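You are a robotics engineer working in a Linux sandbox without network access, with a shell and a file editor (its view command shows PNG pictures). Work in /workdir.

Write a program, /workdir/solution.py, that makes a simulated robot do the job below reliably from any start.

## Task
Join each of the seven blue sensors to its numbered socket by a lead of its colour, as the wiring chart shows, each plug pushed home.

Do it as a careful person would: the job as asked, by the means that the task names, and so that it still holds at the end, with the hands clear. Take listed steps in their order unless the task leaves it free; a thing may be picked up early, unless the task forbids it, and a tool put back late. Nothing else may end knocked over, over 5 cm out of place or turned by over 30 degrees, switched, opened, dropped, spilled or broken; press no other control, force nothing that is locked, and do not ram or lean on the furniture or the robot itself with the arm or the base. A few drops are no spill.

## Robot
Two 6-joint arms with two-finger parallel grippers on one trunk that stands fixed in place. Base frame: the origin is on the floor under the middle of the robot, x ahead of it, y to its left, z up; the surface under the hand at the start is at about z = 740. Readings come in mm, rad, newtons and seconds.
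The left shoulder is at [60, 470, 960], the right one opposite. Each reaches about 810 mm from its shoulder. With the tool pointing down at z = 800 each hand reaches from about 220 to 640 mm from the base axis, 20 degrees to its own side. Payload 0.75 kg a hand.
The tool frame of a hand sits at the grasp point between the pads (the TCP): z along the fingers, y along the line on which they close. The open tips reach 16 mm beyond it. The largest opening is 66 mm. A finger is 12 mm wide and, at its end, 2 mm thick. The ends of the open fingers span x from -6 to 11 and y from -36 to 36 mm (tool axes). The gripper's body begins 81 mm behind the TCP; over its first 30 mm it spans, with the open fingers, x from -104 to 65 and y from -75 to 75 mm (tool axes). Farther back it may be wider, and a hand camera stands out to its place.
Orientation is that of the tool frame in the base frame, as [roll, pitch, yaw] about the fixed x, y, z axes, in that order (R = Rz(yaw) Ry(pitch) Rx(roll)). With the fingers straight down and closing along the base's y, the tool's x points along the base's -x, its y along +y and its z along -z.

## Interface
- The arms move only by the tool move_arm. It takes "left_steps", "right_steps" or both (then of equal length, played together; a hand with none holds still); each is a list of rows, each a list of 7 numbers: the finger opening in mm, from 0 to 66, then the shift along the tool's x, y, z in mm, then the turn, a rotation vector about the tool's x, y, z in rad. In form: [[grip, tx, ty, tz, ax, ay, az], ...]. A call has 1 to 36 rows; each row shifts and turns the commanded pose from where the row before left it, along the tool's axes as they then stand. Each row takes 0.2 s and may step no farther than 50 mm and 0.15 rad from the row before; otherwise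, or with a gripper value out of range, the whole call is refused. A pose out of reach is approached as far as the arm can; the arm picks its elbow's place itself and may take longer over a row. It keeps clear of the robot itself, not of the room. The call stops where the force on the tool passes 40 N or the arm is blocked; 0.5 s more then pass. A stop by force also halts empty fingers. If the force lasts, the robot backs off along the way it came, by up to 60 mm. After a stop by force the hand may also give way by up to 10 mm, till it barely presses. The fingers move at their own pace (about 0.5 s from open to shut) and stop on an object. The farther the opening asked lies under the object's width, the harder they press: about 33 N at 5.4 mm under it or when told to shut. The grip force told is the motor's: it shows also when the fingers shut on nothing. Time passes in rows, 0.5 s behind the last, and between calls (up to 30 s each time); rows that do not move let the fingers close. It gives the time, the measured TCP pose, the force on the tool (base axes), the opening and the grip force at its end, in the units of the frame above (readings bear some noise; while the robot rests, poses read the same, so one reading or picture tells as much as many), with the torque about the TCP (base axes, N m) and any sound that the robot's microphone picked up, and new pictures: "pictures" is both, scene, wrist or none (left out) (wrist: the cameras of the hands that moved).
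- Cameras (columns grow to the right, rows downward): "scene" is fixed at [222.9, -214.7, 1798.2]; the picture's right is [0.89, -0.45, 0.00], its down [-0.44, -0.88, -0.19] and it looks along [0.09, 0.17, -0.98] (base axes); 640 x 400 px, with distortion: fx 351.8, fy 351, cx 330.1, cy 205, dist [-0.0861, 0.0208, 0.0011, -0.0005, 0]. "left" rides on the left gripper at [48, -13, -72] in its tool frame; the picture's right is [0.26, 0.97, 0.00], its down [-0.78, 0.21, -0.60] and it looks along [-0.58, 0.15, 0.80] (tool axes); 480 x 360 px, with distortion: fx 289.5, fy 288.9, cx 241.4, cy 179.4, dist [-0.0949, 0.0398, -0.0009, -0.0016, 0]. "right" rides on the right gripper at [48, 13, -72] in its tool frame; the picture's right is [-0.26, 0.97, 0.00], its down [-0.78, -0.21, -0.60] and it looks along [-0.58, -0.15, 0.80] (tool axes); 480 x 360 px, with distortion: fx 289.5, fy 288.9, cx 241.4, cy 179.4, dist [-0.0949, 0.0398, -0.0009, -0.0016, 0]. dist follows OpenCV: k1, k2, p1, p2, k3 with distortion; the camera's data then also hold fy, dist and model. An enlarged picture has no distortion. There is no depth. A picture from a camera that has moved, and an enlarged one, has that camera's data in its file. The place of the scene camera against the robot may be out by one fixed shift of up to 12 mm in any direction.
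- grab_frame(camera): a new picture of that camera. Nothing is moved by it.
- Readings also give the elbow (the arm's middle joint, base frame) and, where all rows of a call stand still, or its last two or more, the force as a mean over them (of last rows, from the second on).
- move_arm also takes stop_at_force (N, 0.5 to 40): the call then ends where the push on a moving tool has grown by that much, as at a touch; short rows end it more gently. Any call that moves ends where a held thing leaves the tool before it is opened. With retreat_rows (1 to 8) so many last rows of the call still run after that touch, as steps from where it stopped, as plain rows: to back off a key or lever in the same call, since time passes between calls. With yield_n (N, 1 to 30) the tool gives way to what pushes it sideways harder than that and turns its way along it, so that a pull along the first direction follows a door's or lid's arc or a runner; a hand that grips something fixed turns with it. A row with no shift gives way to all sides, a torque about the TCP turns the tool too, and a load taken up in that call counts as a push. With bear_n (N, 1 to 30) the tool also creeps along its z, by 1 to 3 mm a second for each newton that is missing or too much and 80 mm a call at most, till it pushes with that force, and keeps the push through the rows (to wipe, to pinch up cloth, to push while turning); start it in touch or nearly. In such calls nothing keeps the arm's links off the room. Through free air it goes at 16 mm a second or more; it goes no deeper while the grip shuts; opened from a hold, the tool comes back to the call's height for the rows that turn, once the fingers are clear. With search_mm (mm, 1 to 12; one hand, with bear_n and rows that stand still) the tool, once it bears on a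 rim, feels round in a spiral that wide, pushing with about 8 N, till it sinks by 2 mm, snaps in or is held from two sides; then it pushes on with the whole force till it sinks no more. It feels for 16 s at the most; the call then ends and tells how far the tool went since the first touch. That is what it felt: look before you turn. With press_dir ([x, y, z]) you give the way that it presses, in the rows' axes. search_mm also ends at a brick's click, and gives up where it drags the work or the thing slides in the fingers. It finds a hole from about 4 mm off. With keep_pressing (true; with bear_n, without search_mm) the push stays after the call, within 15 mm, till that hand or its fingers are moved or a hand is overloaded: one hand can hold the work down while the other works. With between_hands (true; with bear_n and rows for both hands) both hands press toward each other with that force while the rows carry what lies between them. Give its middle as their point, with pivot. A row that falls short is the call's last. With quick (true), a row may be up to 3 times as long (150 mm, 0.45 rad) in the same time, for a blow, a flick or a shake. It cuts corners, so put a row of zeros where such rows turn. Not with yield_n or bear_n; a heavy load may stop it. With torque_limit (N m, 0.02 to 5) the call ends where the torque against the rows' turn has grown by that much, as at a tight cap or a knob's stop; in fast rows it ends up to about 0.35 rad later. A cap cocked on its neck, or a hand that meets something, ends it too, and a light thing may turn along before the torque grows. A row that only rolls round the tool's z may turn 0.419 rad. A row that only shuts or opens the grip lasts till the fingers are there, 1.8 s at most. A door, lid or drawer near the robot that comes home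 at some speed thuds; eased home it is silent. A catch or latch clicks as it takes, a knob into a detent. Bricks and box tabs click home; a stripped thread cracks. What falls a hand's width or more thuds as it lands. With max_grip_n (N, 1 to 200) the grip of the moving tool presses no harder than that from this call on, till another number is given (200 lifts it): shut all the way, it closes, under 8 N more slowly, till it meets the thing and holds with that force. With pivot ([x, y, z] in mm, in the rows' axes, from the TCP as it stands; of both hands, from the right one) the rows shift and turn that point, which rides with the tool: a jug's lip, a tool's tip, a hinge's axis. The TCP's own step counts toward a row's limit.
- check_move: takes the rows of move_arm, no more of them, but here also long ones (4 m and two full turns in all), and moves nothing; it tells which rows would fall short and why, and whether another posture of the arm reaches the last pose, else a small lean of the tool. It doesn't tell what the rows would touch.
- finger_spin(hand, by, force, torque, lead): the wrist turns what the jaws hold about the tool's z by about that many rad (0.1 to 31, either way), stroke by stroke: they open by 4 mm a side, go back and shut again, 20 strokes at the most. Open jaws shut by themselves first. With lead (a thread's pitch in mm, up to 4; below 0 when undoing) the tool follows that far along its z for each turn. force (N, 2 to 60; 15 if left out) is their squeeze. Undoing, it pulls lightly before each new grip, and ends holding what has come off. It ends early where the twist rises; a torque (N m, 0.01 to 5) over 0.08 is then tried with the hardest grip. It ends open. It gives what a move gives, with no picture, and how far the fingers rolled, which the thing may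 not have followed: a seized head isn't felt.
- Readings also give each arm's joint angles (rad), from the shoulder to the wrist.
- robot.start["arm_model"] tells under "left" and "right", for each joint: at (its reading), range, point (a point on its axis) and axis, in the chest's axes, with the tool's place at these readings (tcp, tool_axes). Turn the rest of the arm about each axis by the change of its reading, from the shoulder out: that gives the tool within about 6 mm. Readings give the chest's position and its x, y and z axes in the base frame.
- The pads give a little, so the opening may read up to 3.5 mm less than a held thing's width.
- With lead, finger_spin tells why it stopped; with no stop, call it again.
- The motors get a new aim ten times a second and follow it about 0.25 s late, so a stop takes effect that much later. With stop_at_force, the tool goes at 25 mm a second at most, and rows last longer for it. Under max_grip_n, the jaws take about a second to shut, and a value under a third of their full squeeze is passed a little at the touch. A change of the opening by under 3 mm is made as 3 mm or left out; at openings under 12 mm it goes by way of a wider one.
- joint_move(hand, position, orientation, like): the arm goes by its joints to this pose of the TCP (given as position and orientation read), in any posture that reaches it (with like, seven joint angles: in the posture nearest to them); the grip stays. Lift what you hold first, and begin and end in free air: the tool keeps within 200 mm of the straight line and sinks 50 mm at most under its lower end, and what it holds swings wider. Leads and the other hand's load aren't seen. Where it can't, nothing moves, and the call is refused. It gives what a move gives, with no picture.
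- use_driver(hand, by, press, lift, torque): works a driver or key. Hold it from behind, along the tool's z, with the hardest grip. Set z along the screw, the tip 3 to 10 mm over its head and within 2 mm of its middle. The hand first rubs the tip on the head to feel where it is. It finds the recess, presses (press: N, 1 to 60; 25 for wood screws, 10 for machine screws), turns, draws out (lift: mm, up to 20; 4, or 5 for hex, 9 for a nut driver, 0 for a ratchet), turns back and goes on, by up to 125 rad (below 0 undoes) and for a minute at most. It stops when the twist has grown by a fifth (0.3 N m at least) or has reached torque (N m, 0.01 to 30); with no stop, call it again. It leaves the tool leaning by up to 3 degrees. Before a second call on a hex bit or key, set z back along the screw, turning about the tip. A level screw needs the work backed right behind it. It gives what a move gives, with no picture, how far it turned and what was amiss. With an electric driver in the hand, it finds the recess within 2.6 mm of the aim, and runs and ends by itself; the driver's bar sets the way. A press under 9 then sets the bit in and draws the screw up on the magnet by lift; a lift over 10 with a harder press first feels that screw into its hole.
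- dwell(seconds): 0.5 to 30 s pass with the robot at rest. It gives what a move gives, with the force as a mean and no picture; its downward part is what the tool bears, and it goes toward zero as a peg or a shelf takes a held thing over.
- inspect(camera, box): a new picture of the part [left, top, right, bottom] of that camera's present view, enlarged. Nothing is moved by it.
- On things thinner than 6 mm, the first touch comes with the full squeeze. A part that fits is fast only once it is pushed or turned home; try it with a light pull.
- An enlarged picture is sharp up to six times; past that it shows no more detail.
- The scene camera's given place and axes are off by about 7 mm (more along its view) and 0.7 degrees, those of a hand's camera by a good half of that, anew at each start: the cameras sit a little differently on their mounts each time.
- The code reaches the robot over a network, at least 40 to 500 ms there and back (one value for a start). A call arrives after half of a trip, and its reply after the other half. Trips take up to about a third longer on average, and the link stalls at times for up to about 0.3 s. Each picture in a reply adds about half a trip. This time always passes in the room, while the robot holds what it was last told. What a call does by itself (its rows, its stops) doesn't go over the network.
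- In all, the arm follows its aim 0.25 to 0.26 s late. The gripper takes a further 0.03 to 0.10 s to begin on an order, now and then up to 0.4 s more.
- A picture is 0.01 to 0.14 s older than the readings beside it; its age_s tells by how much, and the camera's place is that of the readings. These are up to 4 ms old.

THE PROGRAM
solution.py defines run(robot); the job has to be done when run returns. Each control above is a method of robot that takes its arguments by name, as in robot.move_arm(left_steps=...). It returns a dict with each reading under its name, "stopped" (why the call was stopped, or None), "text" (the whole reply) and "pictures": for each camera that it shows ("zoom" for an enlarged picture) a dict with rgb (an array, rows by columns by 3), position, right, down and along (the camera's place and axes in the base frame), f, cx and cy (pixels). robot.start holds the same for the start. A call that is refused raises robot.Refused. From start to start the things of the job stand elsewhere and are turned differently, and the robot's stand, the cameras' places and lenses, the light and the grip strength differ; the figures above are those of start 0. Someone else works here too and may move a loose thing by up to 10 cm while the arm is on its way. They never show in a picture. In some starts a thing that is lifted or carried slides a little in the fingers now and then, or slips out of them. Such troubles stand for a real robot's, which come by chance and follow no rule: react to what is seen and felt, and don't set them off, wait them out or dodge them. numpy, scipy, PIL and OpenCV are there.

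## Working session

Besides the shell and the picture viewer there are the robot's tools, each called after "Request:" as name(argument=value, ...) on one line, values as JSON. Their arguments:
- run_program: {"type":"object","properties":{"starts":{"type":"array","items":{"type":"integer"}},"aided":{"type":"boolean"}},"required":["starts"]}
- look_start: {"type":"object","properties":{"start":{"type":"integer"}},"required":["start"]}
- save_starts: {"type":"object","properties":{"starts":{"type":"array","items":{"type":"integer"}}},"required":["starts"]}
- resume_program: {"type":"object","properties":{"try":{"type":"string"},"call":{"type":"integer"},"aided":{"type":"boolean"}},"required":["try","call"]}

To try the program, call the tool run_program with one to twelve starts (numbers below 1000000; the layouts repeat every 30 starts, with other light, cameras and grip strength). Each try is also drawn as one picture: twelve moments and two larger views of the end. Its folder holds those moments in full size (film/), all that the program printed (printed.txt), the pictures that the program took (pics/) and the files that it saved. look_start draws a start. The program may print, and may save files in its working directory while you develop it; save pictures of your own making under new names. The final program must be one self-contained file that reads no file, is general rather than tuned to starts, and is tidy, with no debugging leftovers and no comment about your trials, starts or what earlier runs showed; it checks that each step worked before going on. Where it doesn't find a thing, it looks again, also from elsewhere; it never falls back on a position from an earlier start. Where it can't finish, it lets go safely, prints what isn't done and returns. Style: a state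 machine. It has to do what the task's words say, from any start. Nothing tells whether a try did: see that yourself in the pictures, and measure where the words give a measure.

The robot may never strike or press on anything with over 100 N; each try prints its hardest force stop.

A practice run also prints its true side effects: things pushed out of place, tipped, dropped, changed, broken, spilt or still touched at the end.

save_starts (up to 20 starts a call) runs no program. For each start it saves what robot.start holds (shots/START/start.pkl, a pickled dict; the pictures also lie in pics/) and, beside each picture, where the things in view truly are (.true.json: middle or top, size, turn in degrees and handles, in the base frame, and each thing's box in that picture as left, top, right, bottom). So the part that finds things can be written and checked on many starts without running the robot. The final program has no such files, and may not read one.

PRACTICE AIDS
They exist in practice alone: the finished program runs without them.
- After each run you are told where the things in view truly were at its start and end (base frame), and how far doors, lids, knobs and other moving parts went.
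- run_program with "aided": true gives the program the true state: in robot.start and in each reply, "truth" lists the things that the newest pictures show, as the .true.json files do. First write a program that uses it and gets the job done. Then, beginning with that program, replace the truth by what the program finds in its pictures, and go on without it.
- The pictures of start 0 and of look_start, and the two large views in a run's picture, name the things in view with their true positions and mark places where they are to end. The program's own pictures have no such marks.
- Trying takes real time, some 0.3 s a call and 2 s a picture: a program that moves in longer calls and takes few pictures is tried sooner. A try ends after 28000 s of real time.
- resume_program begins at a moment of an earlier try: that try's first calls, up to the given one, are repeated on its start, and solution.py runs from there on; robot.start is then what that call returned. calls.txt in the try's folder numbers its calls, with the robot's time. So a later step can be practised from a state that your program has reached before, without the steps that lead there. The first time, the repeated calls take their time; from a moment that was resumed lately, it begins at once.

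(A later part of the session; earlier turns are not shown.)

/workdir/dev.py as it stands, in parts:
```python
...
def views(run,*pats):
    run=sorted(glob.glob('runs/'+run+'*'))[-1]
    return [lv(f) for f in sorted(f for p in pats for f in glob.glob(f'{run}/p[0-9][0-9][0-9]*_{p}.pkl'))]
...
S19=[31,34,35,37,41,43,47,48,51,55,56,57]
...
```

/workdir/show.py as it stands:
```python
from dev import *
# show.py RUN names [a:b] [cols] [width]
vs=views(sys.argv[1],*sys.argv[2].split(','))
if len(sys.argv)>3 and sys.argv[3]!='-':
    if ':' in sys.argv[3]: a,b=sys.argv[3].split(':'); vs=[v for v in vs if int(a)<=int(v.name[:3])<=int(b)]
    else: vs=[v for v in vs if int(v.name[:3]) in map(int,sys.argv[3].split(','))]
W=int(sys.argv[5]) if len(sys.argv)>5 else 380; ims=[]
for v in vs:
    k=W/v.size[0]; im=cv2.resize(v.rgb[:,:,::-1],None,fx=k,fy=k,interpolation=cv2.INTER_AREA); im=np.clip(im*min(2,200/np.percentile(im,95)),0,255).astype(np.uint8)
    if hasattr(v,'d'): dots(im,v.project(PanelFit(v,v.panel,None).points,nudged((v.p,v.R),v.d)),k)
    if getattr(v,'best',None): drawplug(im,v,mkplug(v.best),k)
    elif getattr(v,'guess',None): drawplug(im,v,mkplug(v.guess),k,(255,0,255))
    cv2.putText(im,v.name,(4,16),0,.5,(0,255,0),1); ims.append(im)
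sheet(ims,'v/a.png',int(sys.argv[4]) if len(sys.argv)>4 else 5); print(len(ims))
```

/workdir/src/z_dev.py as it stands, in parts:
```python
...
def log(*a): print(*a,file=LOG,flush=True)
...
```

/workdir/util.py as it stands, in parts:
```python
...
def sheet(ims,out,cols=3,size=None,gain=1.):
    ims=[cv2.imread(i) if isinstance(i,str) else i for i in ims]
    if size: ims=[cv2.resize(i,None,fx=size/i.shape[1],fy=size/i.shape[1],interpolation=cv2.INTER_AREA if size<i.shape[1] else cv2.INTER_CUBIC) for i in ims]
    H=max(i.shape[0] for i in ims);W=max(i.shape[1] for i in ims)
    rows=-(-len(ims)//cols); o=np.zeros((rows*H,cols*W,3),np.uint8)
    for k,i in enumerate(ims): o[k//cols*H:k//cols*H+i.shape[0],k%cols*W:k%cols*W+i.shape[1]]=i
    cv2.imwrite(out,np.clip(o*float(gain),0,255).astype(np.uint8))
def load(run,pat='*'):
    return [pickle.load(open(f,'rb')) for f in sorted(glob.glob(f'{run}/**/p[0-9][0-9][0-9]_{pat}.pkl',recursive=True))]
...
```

```bash
cd /workdir && ./lg 037_start15 | tail -32 | grep -v '^ cand' | head -22; python3 show.py 037_start15 plug,sight,end,s 72:90 4 450
```

```text
watch t712#380 [314.3 37.0 928.1] [-0.03 -0.03 1.00] 0.71 [-64.7 37.4 -342.8]
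shut left 2.7 [-62.0 0.13 16.8] [0.98 0.00 -0.18]
== plug_sensor t718#384
sight 53 [0.06 -0.30 -0.66 0.14 -0.00 0.06]
 p079
held 13.4 [26.2 -0.10 29.6] [-0.88 -0.08 -0.47] 0.23
sight 61 [0.13 0.41 -0.57 0.16 -0.04 0.13]
 p080
Traceback (most recent call last):
 File "solution.py", line 1466, in run
 try: job.run(state)
 ~~~~~~~^^^^^^^
 File "solution.py", line 1412, in run
 state = getattr(self, state)()
 File "solution.py", line 1376, in plug_sensor
 self.insert(main, hole, azimuth)
 ~~~~~~~~~~~^^^^^^^^^^^^^^^^^^^^^
 File "solution.py", line 1336, in insert
 place = self.aim(arm, hole)
 File "solution.py", line 1317, in aim
 self.measure_held(arm)
 ~~~~~~~~~~~~~~~~~^^^^^
12
```

View /workdir/v/a.png

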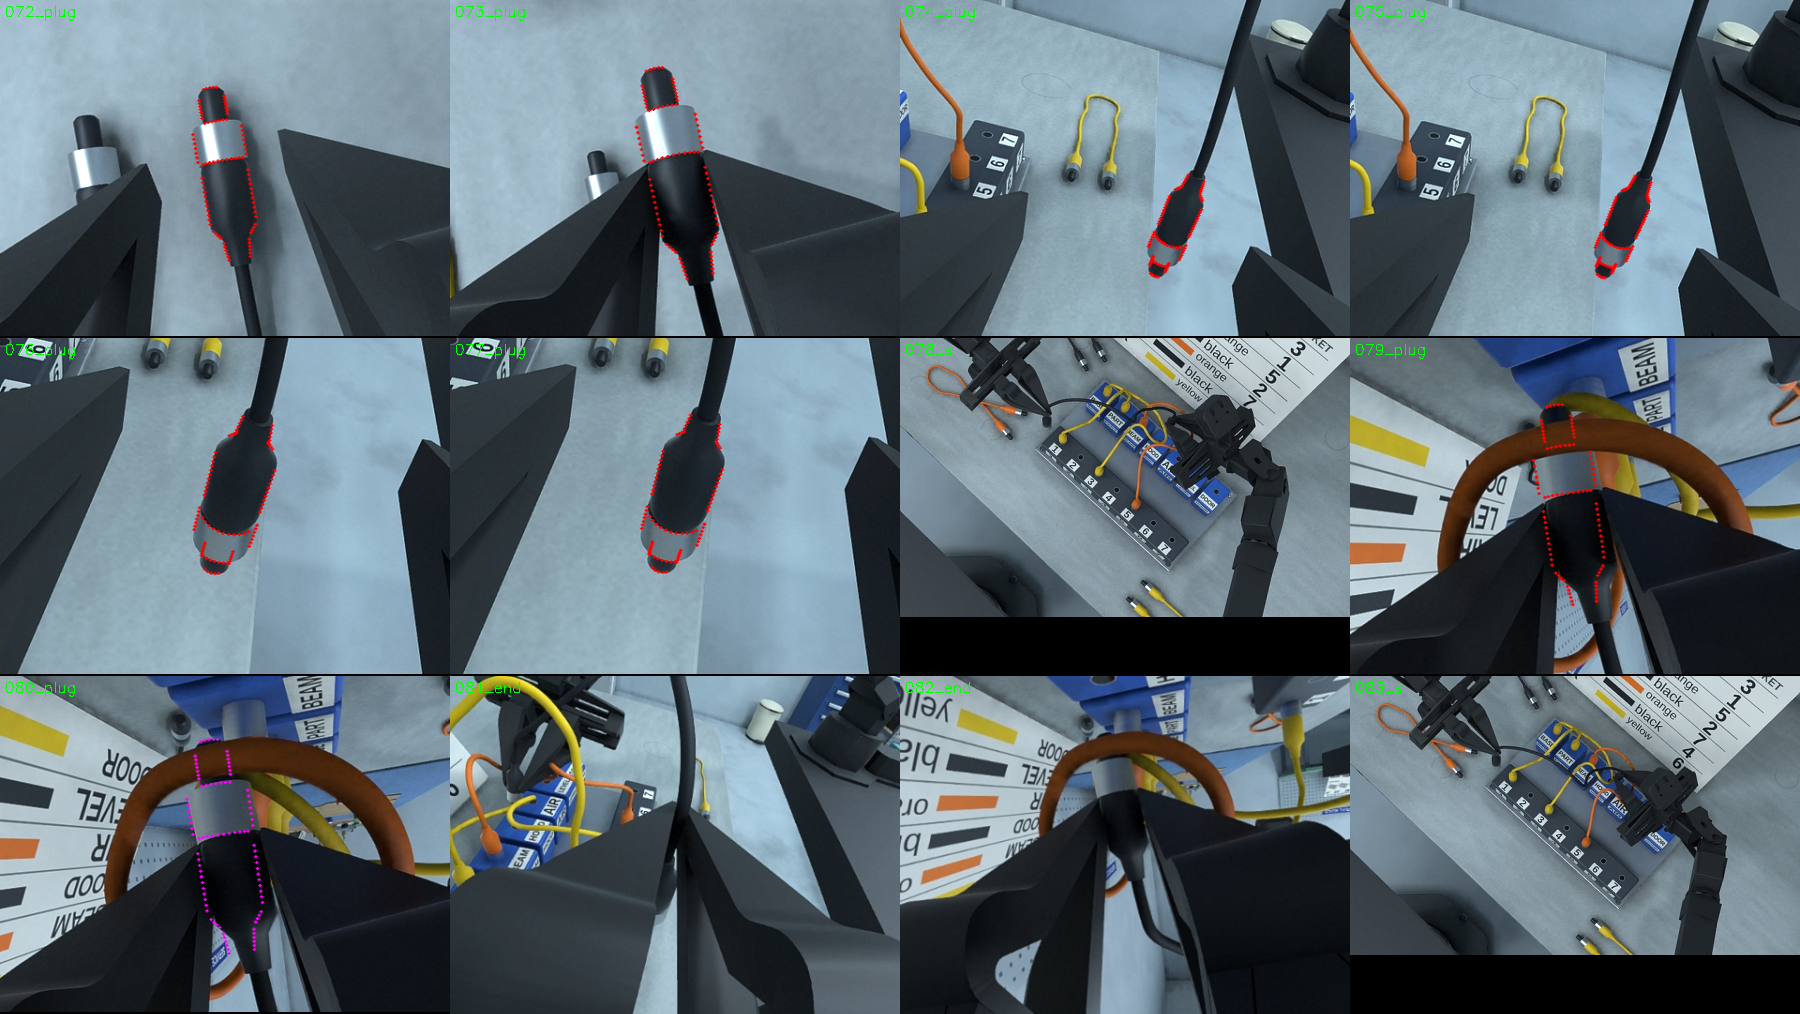

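```bash
cd /workdir && ./lg 037_start37 | grep -v '^ cand' | sed -n '/== plug_sensor t359/,$p' | head -60 | cut -c1-110; python3 show.py 037_start37 plug,sight,fail,end,s 30:90 5 380
```

```text
== plug_sensor t359#162
sight 0 [0.00 0.00 0.00 0.00 0.00 0.00]
 p030
 p031
held 13.2 [26.8 0.12 27.4] [-0.81 0.01 -0.58] 0.59
sight 0 [0.60 -0.67 0.43 0.03 0.04 0.00]
 p032
 p033
held 13.2 [23.3 -0.20 30.8] [-0.71 0.03 -0.70] 0.46
 peck 8 [0.00 0.00 0.00] [-0.20 1.8 0.58]
 push 5 -0.5 
 peck 8 [0.00 -0.25 0.00] [0.29 -0.76 0.72]
 push 5 -0.5 
 peck 8 [-0.50 0.00 0.00] [0.86 -0.10 0.58]
 push 5 -0.5 
 peck 8 [-1.00 0.00 0.00] [-1.00 -0.72 0.57]
 push 5 -0.7 
 peck 8 [-1.25 0.25 0.00] [-1.9 0.80 0.47]
 push 5 -0.5 
sight 0 [-1.5 -0.57 -0.58 -0.10 0.14 0.21]
 p035
 p036
held 13.2 [27.2 0.46 26.7] [-0.82 0.00 -0.57] 0.54
sight 21 [1.01 -0.17 -0.29 0.22 -0.06 0.20]
 p037
 p038
held 13.2 [24.5 0.05 28.1] [-0.72 0.03 -0.69] 0.45
 peck 8 [-1.00 -1.00 0.00] [0.20 -0.46 1.12]
 push 5 -1.1 
 peck 8 [-1.00 -1.25 0.00] [0.54 -1.49 1.14]
 push 5 -1.2 
 peck 8 [-1.00 -1.25 0.00] [-0.43 -0.84 1.24]
 push 5 -1.0 
 peck 8 [-1.25 -1.5 0.00] [-2.0 -0.48 1.27]
 push 5 -1.4 
 peck 8 [-0.25 -2.2 0.00] [-0.18 -3.0 1.28]
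 push 5 -1.2 
sight 0 [-0.81 -0.88 -1.00 -0.17 0.06 0.11]
 p040
 p041
held 13.2 [27.1 0.40 26.9] [-0.82 0.00 -0.57] 0.59
sight 0 [0.23 0.46 0.32 -0.01 -0.04 -0.06]
 p042
 p043
held 13.2 [24.1 -0.13 30.3] [-0.75 0.02 -0.66] 0.47
 peck 8 [-1.25 -2.0 0.00] [-1.04 -0.89 0.13]
 push 5 0.1 
 peck 8 [1.8 1.25 0.00] [1.44 1.13 0.00]
 push 5 0.0 
 peck 8 [-0.50 1.5 0.00] [0.71 2.4 0.03]
 push 5 0.0 
 peck 8 [-0.75 1.5 0.00] [-0.76 1.35 0.16]
 push 5 -0.1 
 peck 8 [-1.5 -2.2 0.00] [-2.1 -2.3 0.13]
 push 5 -0.1 
sight 0 [-1.5 -0.56 -0.62 -0.10 0.14 0.22]
 p045
 p046
held 13.2 [26.7 0.35 27.4] [-0.81 0.01 -0.58] 0.52
sight 21 [0.57 -0.64 -0.06 0.19 -0.22 0.03]
23
```

View /workdir/v/a.png

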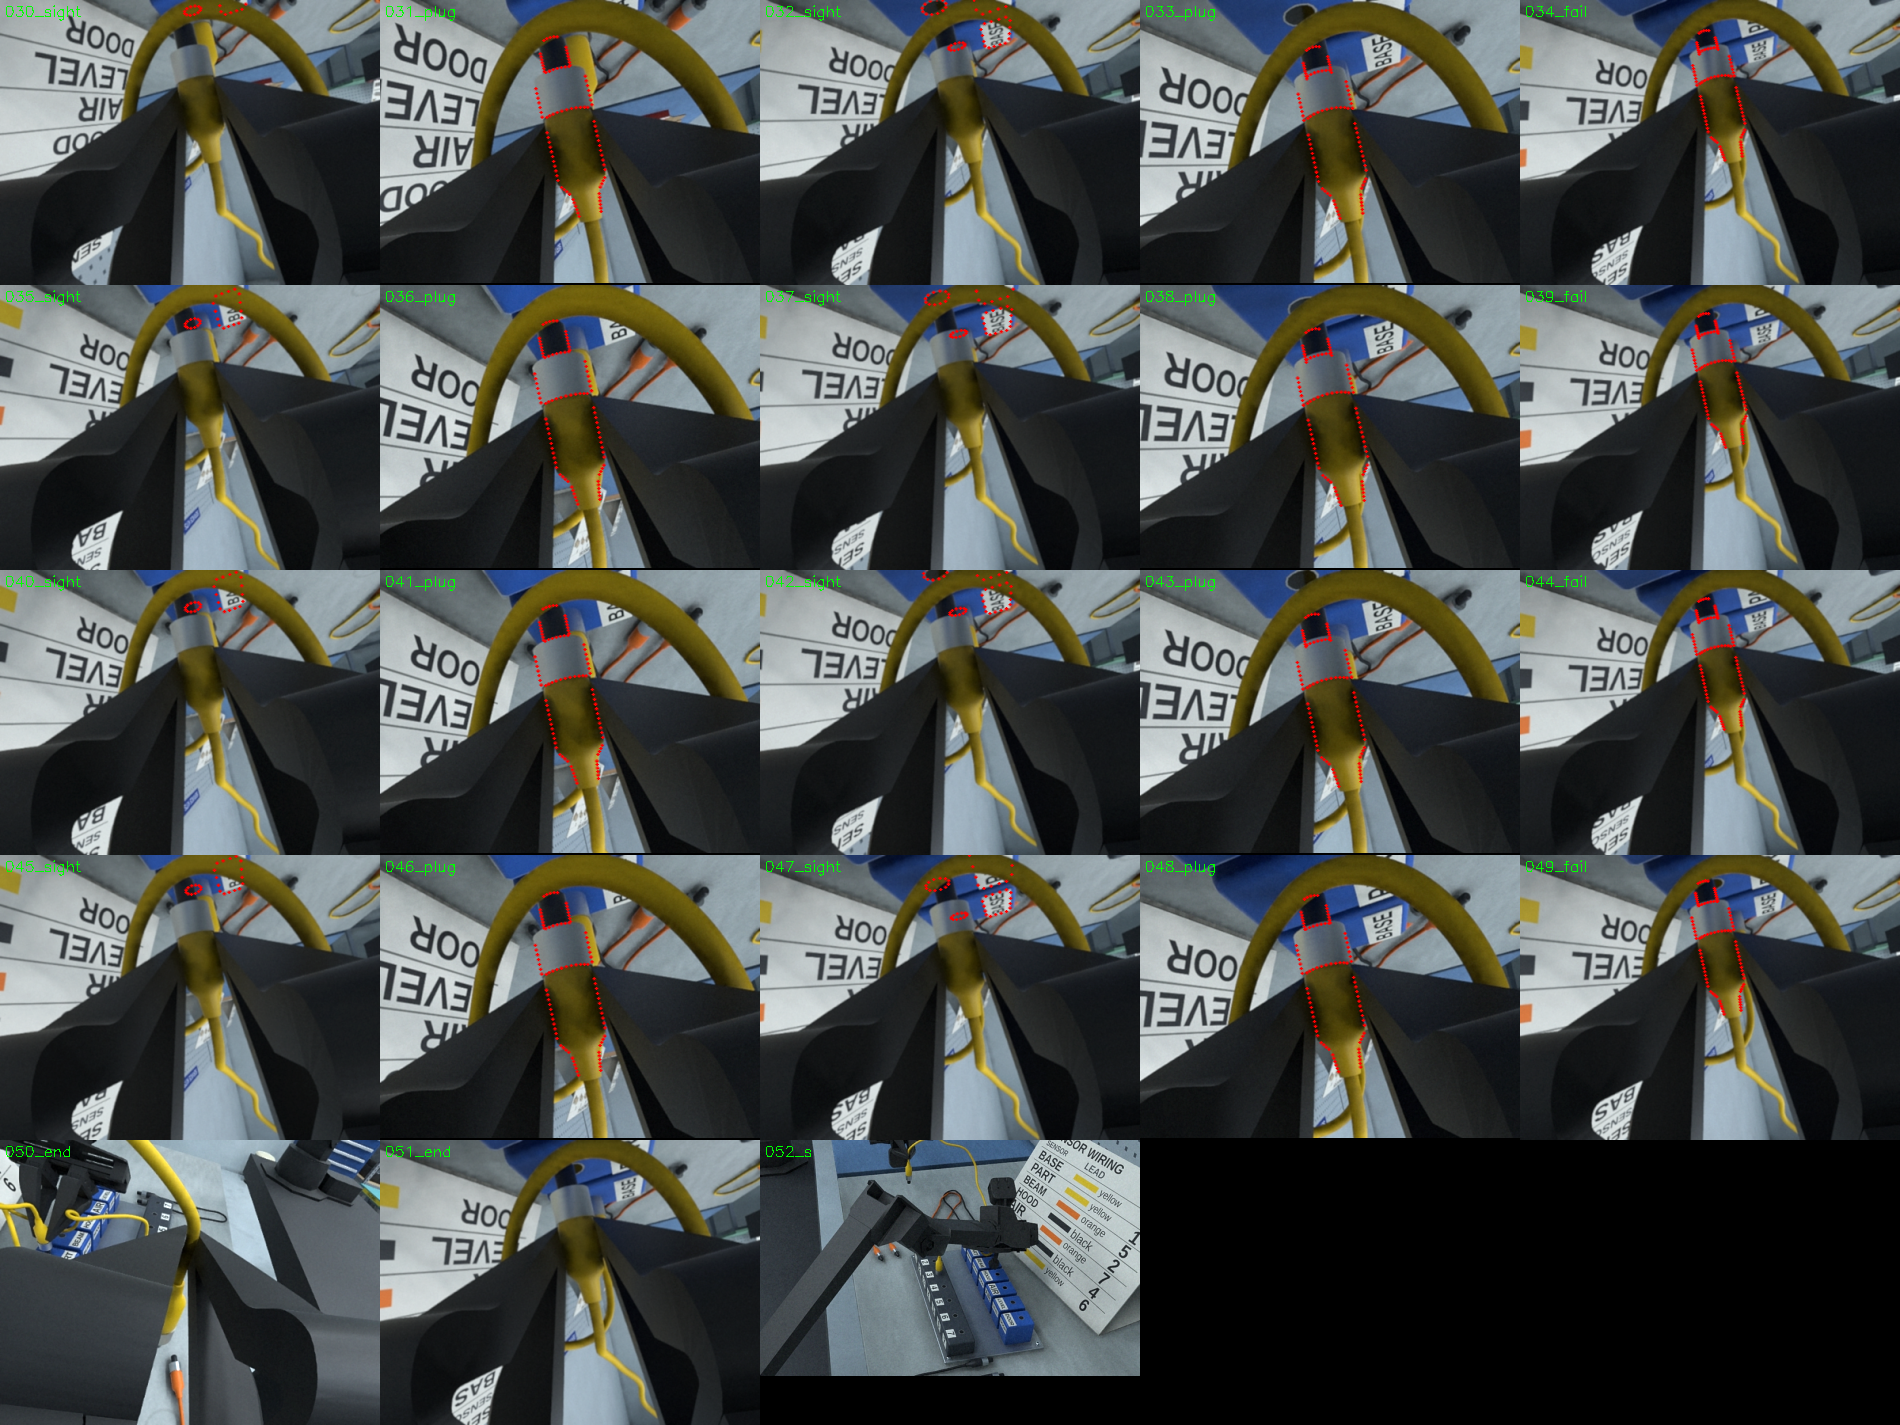

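```bash
cd /workdir && cat > t14.py <<'E'
import re,glob,sys,numpy as np
np.set_printoptions(precision=1,suppress=True)
for d in sorted(glob.glob(f'runs/{sys.argv[1]}*')):
    print('##',d); row=[]
    for l in open(d+'/log.txt'):
        w=l.replace('[',' ').replace(']',' ').split()
        if not w: continue
        if w[0]=='shut' and float(w[2])>9: row=[]
        if w[0]=='held':
            v=list(map(float,w[3:10])); row.append(f'{v[0]:.1f},{v[2]:.1f},{np.degrees(np.arctan2(-v[3],-v[5])):.0f}°({v[6]:.2f})'.replace('(0.','(.'))
        if w[0]=='sight' and row: row.append('s'+w[2])
        if w[0]=='SEATED': print(w[1],w[3][0],' '.join(row[:9]),'=>',' '.join(w[4:7])); row=[]
E
python3 t14.py 037
```

```text
## runs/037_start15
7 y 28.3,21.6,57°(.91) s174 28.4,21.8,57°(.81) s156 28.3,21.9,57°(.81) => -0.81 0.05 -11.2
2 y 28.4,22.3,58°(.76) s202 28.5,22.6,58°(.80) s155 28.7,22.5,59°(.79) => -0.22 -0.05 -11.2
8 y 28.9,22.1,57°(.82) s0 28.9,22.1,57°(.69) s41 29.0,21.9,57°(.65) => 0.30 -1.20 -11.2
0 y 26.9,21.3,58°(.86) s135 26.2,20.7,58°(.76) s125 26.1,20.4,59°(.77) => -0.34 0.22 -11.7
9 o 27.5,21.8,57°(.85) s0 27.6,21.6,57°(.70) s46 27.3,21.3,57°(.59) => 0.91 -0.15 -10.8
4 o 29.1,21.9,59°(.81) s165 29.1,22.3,58°(.88) s199 29.2,22.1,58°(.83) => 0.77 0.31 -11.5
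## runs/037_start31
7 y 28.6,22.2,57°(.82) s144 28.1,21.0,57°(.83) s144 27.9,21.0,57°(.79) => -0.90 0.14 -11.1
2 y 28.9,21.4,59°(.75) s177 28.7,21.3,59°(.66) s177 28.7,21.1,59°(.62) => 0.38 -0.14 -11.5
8 y 25.2,26.1,57°(.77) s0 17.1,35.0,40°(.46) s22 17.8,34.4,41°(.46) s32 18.3,33.8,42°(.45) s29 24.8,26.4,55°(.70) => -0.50 1.7 -10.8
0 y 28.9,22.3,59°(.81) s129 28.9,22.8,58°(.66) s126 29.0,23.2,58°(.58) => -0.81 0.44 -10.8
9 o 28.7,22.6,57°(.79) s20 28.7,22.4,57°(.72) s32 28.7,22.4,57°(.63) => 0.96 1.19 -10.7
4 o 28.2,21.5,58°(.85) s161 28.1,21.5,58°(.87) s150 28.2,21.5,58°(.84) => 0.05 0.45 -11.0
10 b 29.3,26.9,56°(.76) s49 29.2,26.8,56°(.75) s87 29.3,26.8,56°(.62) => 0.32 0.01 -10.8
1 b 28.6,22.2,58°(.79) s132 28.5,22.3,58°(.71) s104 28.7,22.2,59°(.81) => -0.51 0.37 -10.7
## runs/037_start34
8 y 27.2,22.0,58°(.85) s139 27.1,21.0,57°(.87) s156 27.3,20.5,58°(.79) => -0.48 -0.04 -11.7
0 y 28.6,22.2,58°(.81) s97 28.7,22.3,58°(.81) s108 28.8,22.3,58°(.77) => 0.10 -0.34 -11.3
9 o 31.0,23.1,57°(.83) s27 31.1,22.9,57°(.67) s54 30.8,22.6,57°(.71) => 0.21 0.14 -11.1
4 o 28.4,22.4,57°(.88) s151 28.4,22.7,57°(.73) s188 28.5,22.8,57°(.71) => -0.23 0.52 -10.8
10 b 27.4,26.5,55°(.87) s36 33.4,17.9,71°(.25) s40 27.4,26.3,55°(.46) s28 17.5,36.1,35°(.35) s61 21.6,33.0,43°(.57) => 0.67 -0.16 -10.7
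1 b 27.7,22.8,58°(.74) s153 29.0,20.3,63°(.73) s127 29.1,20.2,63°(.71) => 0.08 0.22 -11.0
7 y 26.9,26.3,56°(.84) s112 26.7,25.6,55°(.81) s118 28.1,24.1,59°(.74) => -1.37 -0.55 -11.5
2 y 28.0,21.8,58°(.75) s144 27.8,21.8,58°(.69) s121 28.0,21.5,58°(.90) => 1.48 -0.39 -11.5
11 o 31.6,23.5,57°(.83) s24 31.6,23.1,57°(.67) s61 31.7,22.9,57°(.68) => 0.44 -0.10 -12.6
6 o 29.8,21.4,59°(.85) s82 29.8,21.5,59°(.68) s100 29.8,21.5,59°(.75) => -0.36 0.30 -11.4
12 b 29.3,21.8,57°(.73) s56 29.3,21.5,56°(.87) s90 29.3,21.4,57°(.67) => 0.68 -0.04 -10.7
3 b 27.3,21.7,58°(.86) s134 27.2,21.8,58°(.78) s140 27.3,21.8,58°(.88) => -0.07 0.30 -10.7
## runs/037_start37
7 y 27.2,23.4,57°(.80) s164 27.5,23.9,57°(.71) s153 27.5,24.1,56°(.69) => 0.18 -0.29 -10.7
2 y 29.8,21.5,56°(.38) s156 29.7,22.2,58°(.76) s153 29.6,21.9,57°(.74) => 0.49 -1.19 -11.4
```

```bash
cd /workdir && python3 show.py 037_start34 s 1:400 6 320
```

```text
32
```

View /workdir/v/a.png

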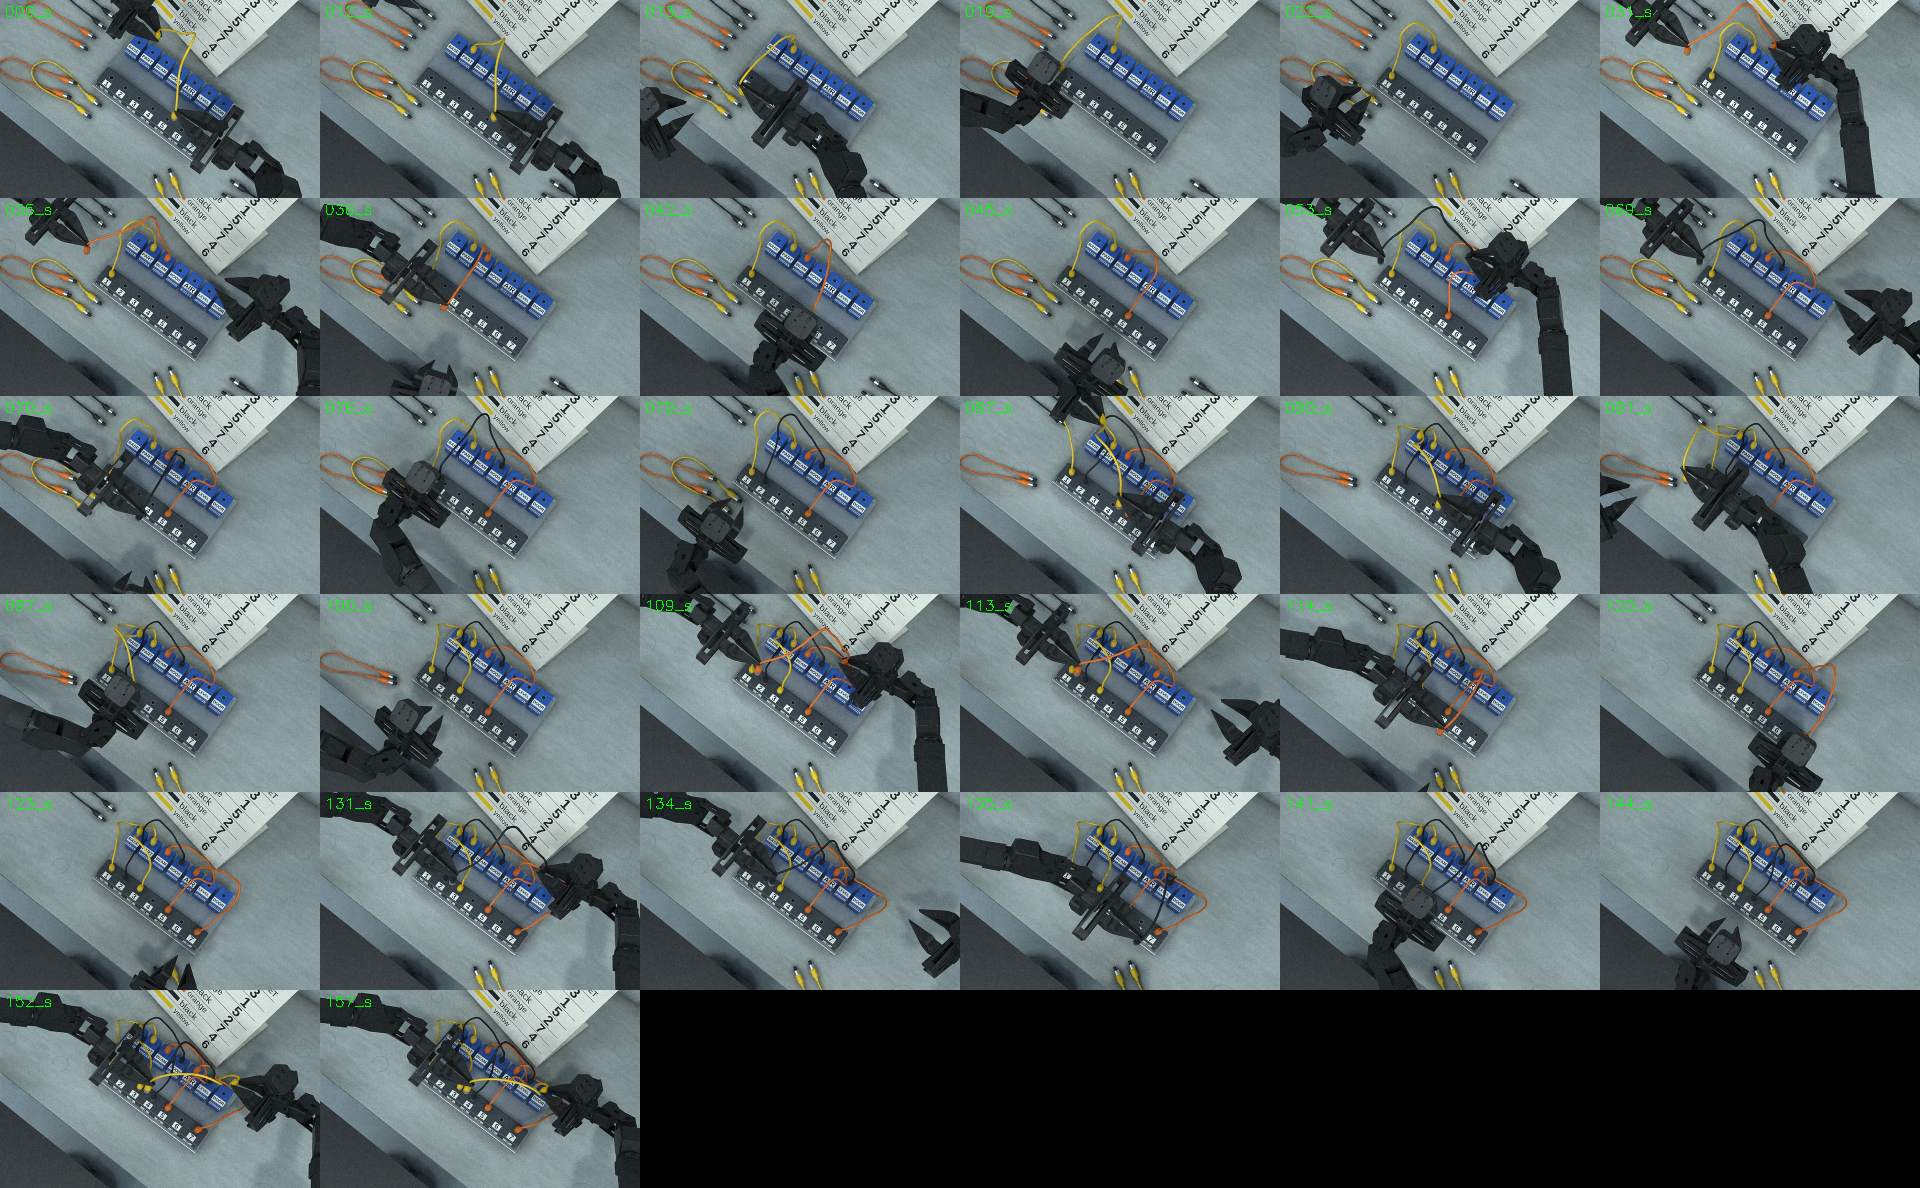

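```bash
cd /workdir && ./lg 037_start31 | grep -v '^ cand' | sed -n '/CHOSE 4/,$p' | tr '\n' '|' | cut -c1-1500; ls runs/037_start31 | grep -v '\.ck' | tail -28 | tr '\n' ' '; ls runs/037_start31/film; python3 show.py 037_start31 plug,end,s 97:120 5 380
```

```text
CHOSE 4 0.9 left 66.0 orange [567.4 166.7 747.2] [80.0 0.00 0.00] 0|== pick_up t795#493| p107|shut left 3.6 [-62.4 1.28 17.0] [1.00 -0.00 -0.06]|== take_hanging t843#512| p108| p109| p110| p111| p112| p113| p114| p115| p116| p117| p118| p119| p120| p121|Traceback (most recent call last):| File "solution.py", line 1466, in run| try: job.run(state)| ~~~~~~~^^^^^^^| File "solution.py", line 1412, in run| state = getattr(self, state)()| File "solution.py", line 1284, in take_hanging| self.take(arm, BY_PLUG, guess, arm.side * 35 * DEGREE, 57 * DEGREE, (55, 35, 50))| ~~~~~~~~~^^^^^^^^^^^^^^^^^^^^^^^^^^^^^^^^^^^^^^^^^^^^^^^^^^^^^^^^^^^^^^^^^^^^^^^^| File "solution.py", line 1254, in take| plug = self.watch(arm, guess, reaches)| File "solution.py", line 1275, in watch| raise Setback("the hanging plug can't be followed")|<run_path>.Setback: the hanging plug can't be followed||left [320.5 1.32 1273.0] [0.78 0.06 1.50 1.8 0.80 2.7] 3.4|[255.5 -77.2 977.6] [1.40 -0.05 2.2 -1.40 0.62 2.0] 44.1|
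p104_plug.pkl p105_s.pkl p107_plug.pkl p108_plug.pkl p109_plug.pkl p110_plug.pkl p111_plug.pkl p112_plug.pkl p113_plug.pkl p114_plug.pkl p115_plug.pkl p116_plug.pkl p117_plug.pkl p118_plug.pkl p119_plug.pkl p120_plug.pkl p121_plug.pkl p122_end.pkl p123_end.pkl p124_s.pkl pics printed.txt s001.jpg s024.jpg s059.jpg s085.jpg s106.jpg solution.py 00_0s.png
01_22s.png
02_63s.png
03_104s.png
04_154s.png
05_195s.png
06_279s.png
07_347s.png
08_491s.png
09_611s.png
10_809s.png
11_870s.png
23
```

View /workdir/v/a.png

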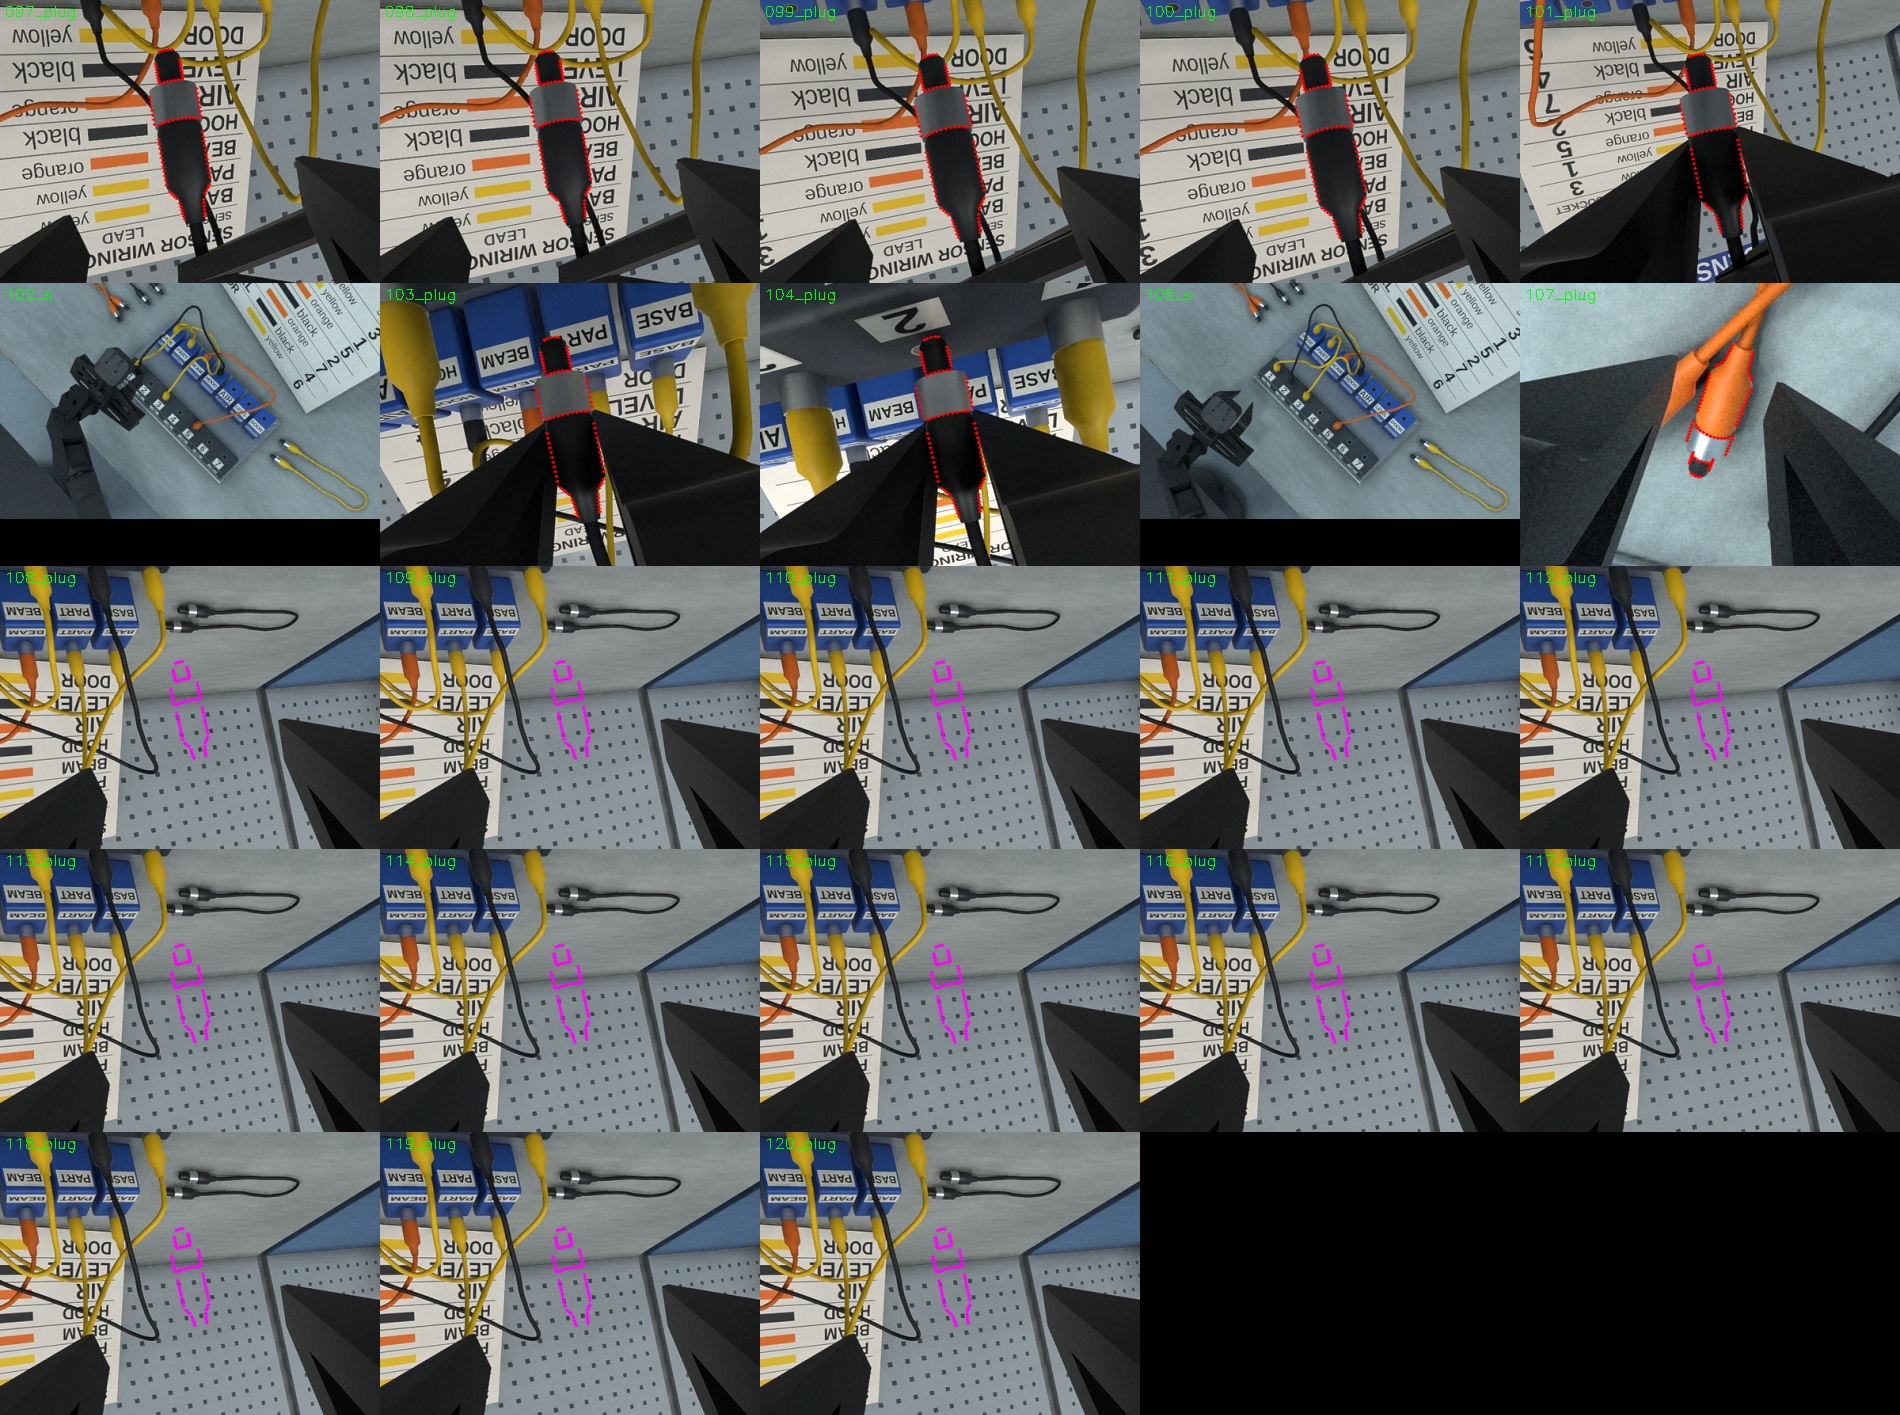

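View /workdir/runs/037_start31/film/11_870s.png

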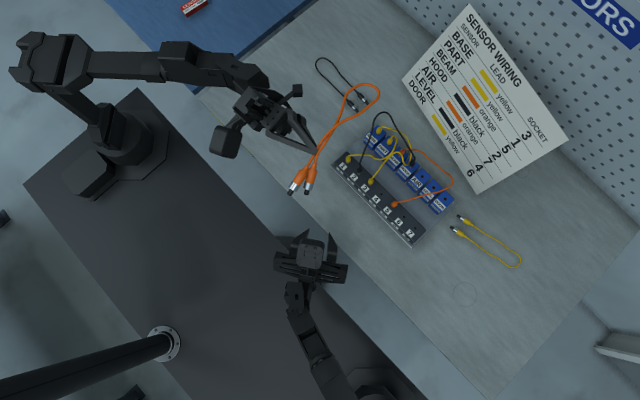

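View /workdir/runs/037_start31/s106.jpg

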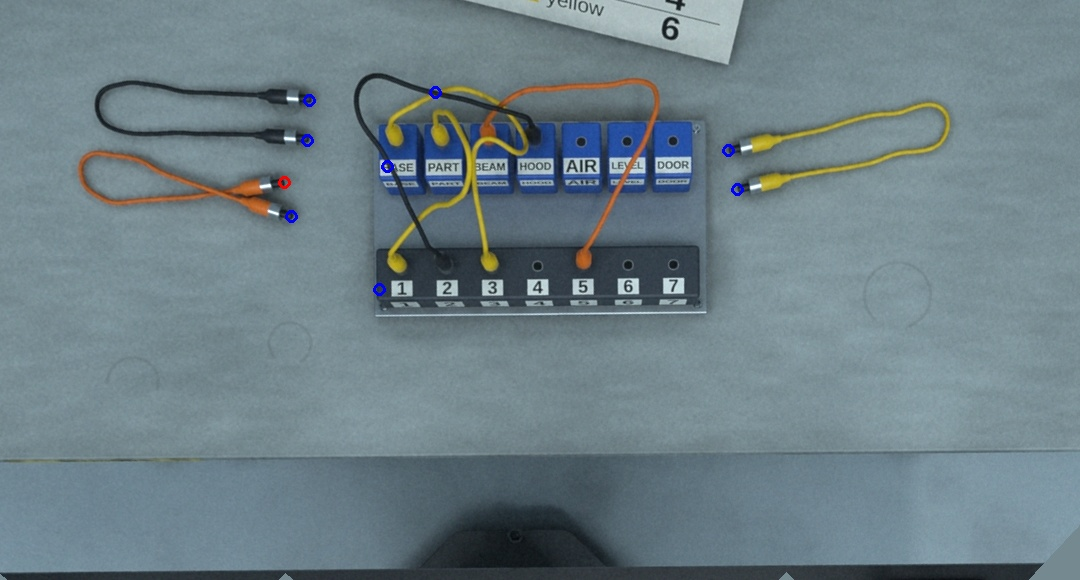

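```bash
cd /workdir && ls shots/0 shots/0/pics; python3 - <<'E'
import json,glob
for s in (0,1,21):
    t=json.load(open(glob.glob(f'shots/{s}/pics/*scene*.true.json')[0]))
    t=t if isinstance(t,list) else t.get('things',t)
    print([x for x in t if 'chart' in str(x).lower() or 'card' in str(x).lower()])
E
ls runs/019_start31 | tr '\n' ' '; cat util.py | head -20
```

```text
shots/0:
pics
start.pkl

shots/0/pics:
000_left.json
000_left.png
000_left.true.json
000_right.json
000_right.png
000_right.true.json
000_scene.json
000_scene.png
000_scene.true.json
[]
[]
[]
calls.txt film film.png log.txt p001_all.pkl p002_mos.pkl p003_mos.pkl p004_mos.pkl p005_mos.pkl p006_mos.pkl p007_mos.pkl p008_mos.pkl p009_pan.pkl p010_pan.pkl p011_pan.pkl p012_chart.pkl p013_z.pkl p014_cal.pkl p015_cal.pkl p016_cal.pkl p017_cal.pkl p018_cal.pkl p019_cal.pkl p020_cal.pkl p021_cal.pkl p022_cal.pkl p023_cal.pkl pics printed.txt solution.py truth.pkl import pickle, numpy as np, cv2, json
def proj(c,P):
    P=np.asarray(P,float); d=P-np.asarray(c['position'])
    z=d@np.asarray(c['along']); x=d@np.asarray(c['right'])/z; y=d@np.asarray(c['down'])/z
    k=c.get('dist')
    if k is not None:
        r2=x*x+y*y; g=1+k[0]*r2+k[1]*r2*r2+k[4]*r2**3
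        x,y=x*g+2*k[2]*x*y+k[3]*(r2+2*x*x), y*g+k[2]*(r2+2*y*y)+2*k[3]*x*y
    return np.stack([c['f']*x+c['cx'],c.get('fy',c['f'])*y+c['cy']],-1)
def top(c,z=745,x=(150,800),y=(-650,550),res=1.0):
    X,Y=np.meshgrid(np.arange(x[1],x[0],-res),np.arange(y[1],y[0],-res),indexing='ij')
    uv=proj(c,np.stack([X,Y,np.full_like(X,z,dtype=float)],-1)).astype(np.float32)
    return cv2.remap(c['rgb'],uv[...,0],uv[...,1],cv2.INTER_CUBIC)
import glob
def sheet(ims,out,cols=3,size=None,gain=1.):
    ims=[cv2.imread(i) if isinstance(i,str) else i for i in ims]
    if size: ims=[cv2.resize(i,None,fx=size/i.shape[1],fy=size/i.shape[1],interpolation=cv2.INTER_AREA if size<i.shape[1] else cv2.INTER_CUBIC) for i in ims]
    H=max(i.shape[0] for i in ims);W=max(i.shape[1] for i in ims)
    rows=-(-len(ims)//cols); o=np.zeros((rows*H,cols*W,3),np.uint8)
    for k,i in enumerate(ims): o[k//cols*H:k//cols*H+i.shape[0],k%cols*W:k%cols*W+i.shape[1]]=i
```

```bash
cd /workdir && cat > t15.py <<'E'
from dev import *
ims=[]
for s in S19:
    v=views(f'019_start{s}','all')[0]
    ims.append(np.clip(v.rgb[:,:,::-1]*(200/np.percentile(v.rgb,99)),0,255).astype(np.uint8))
sheet(ims,'v/a.png',4,480)
E
python3 t15.py; cat old/*.py 2>/dev/null | grep -n "chart" | head
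```

```text
272:    g.zoom(C+[230,0,80],230,'chart')
```

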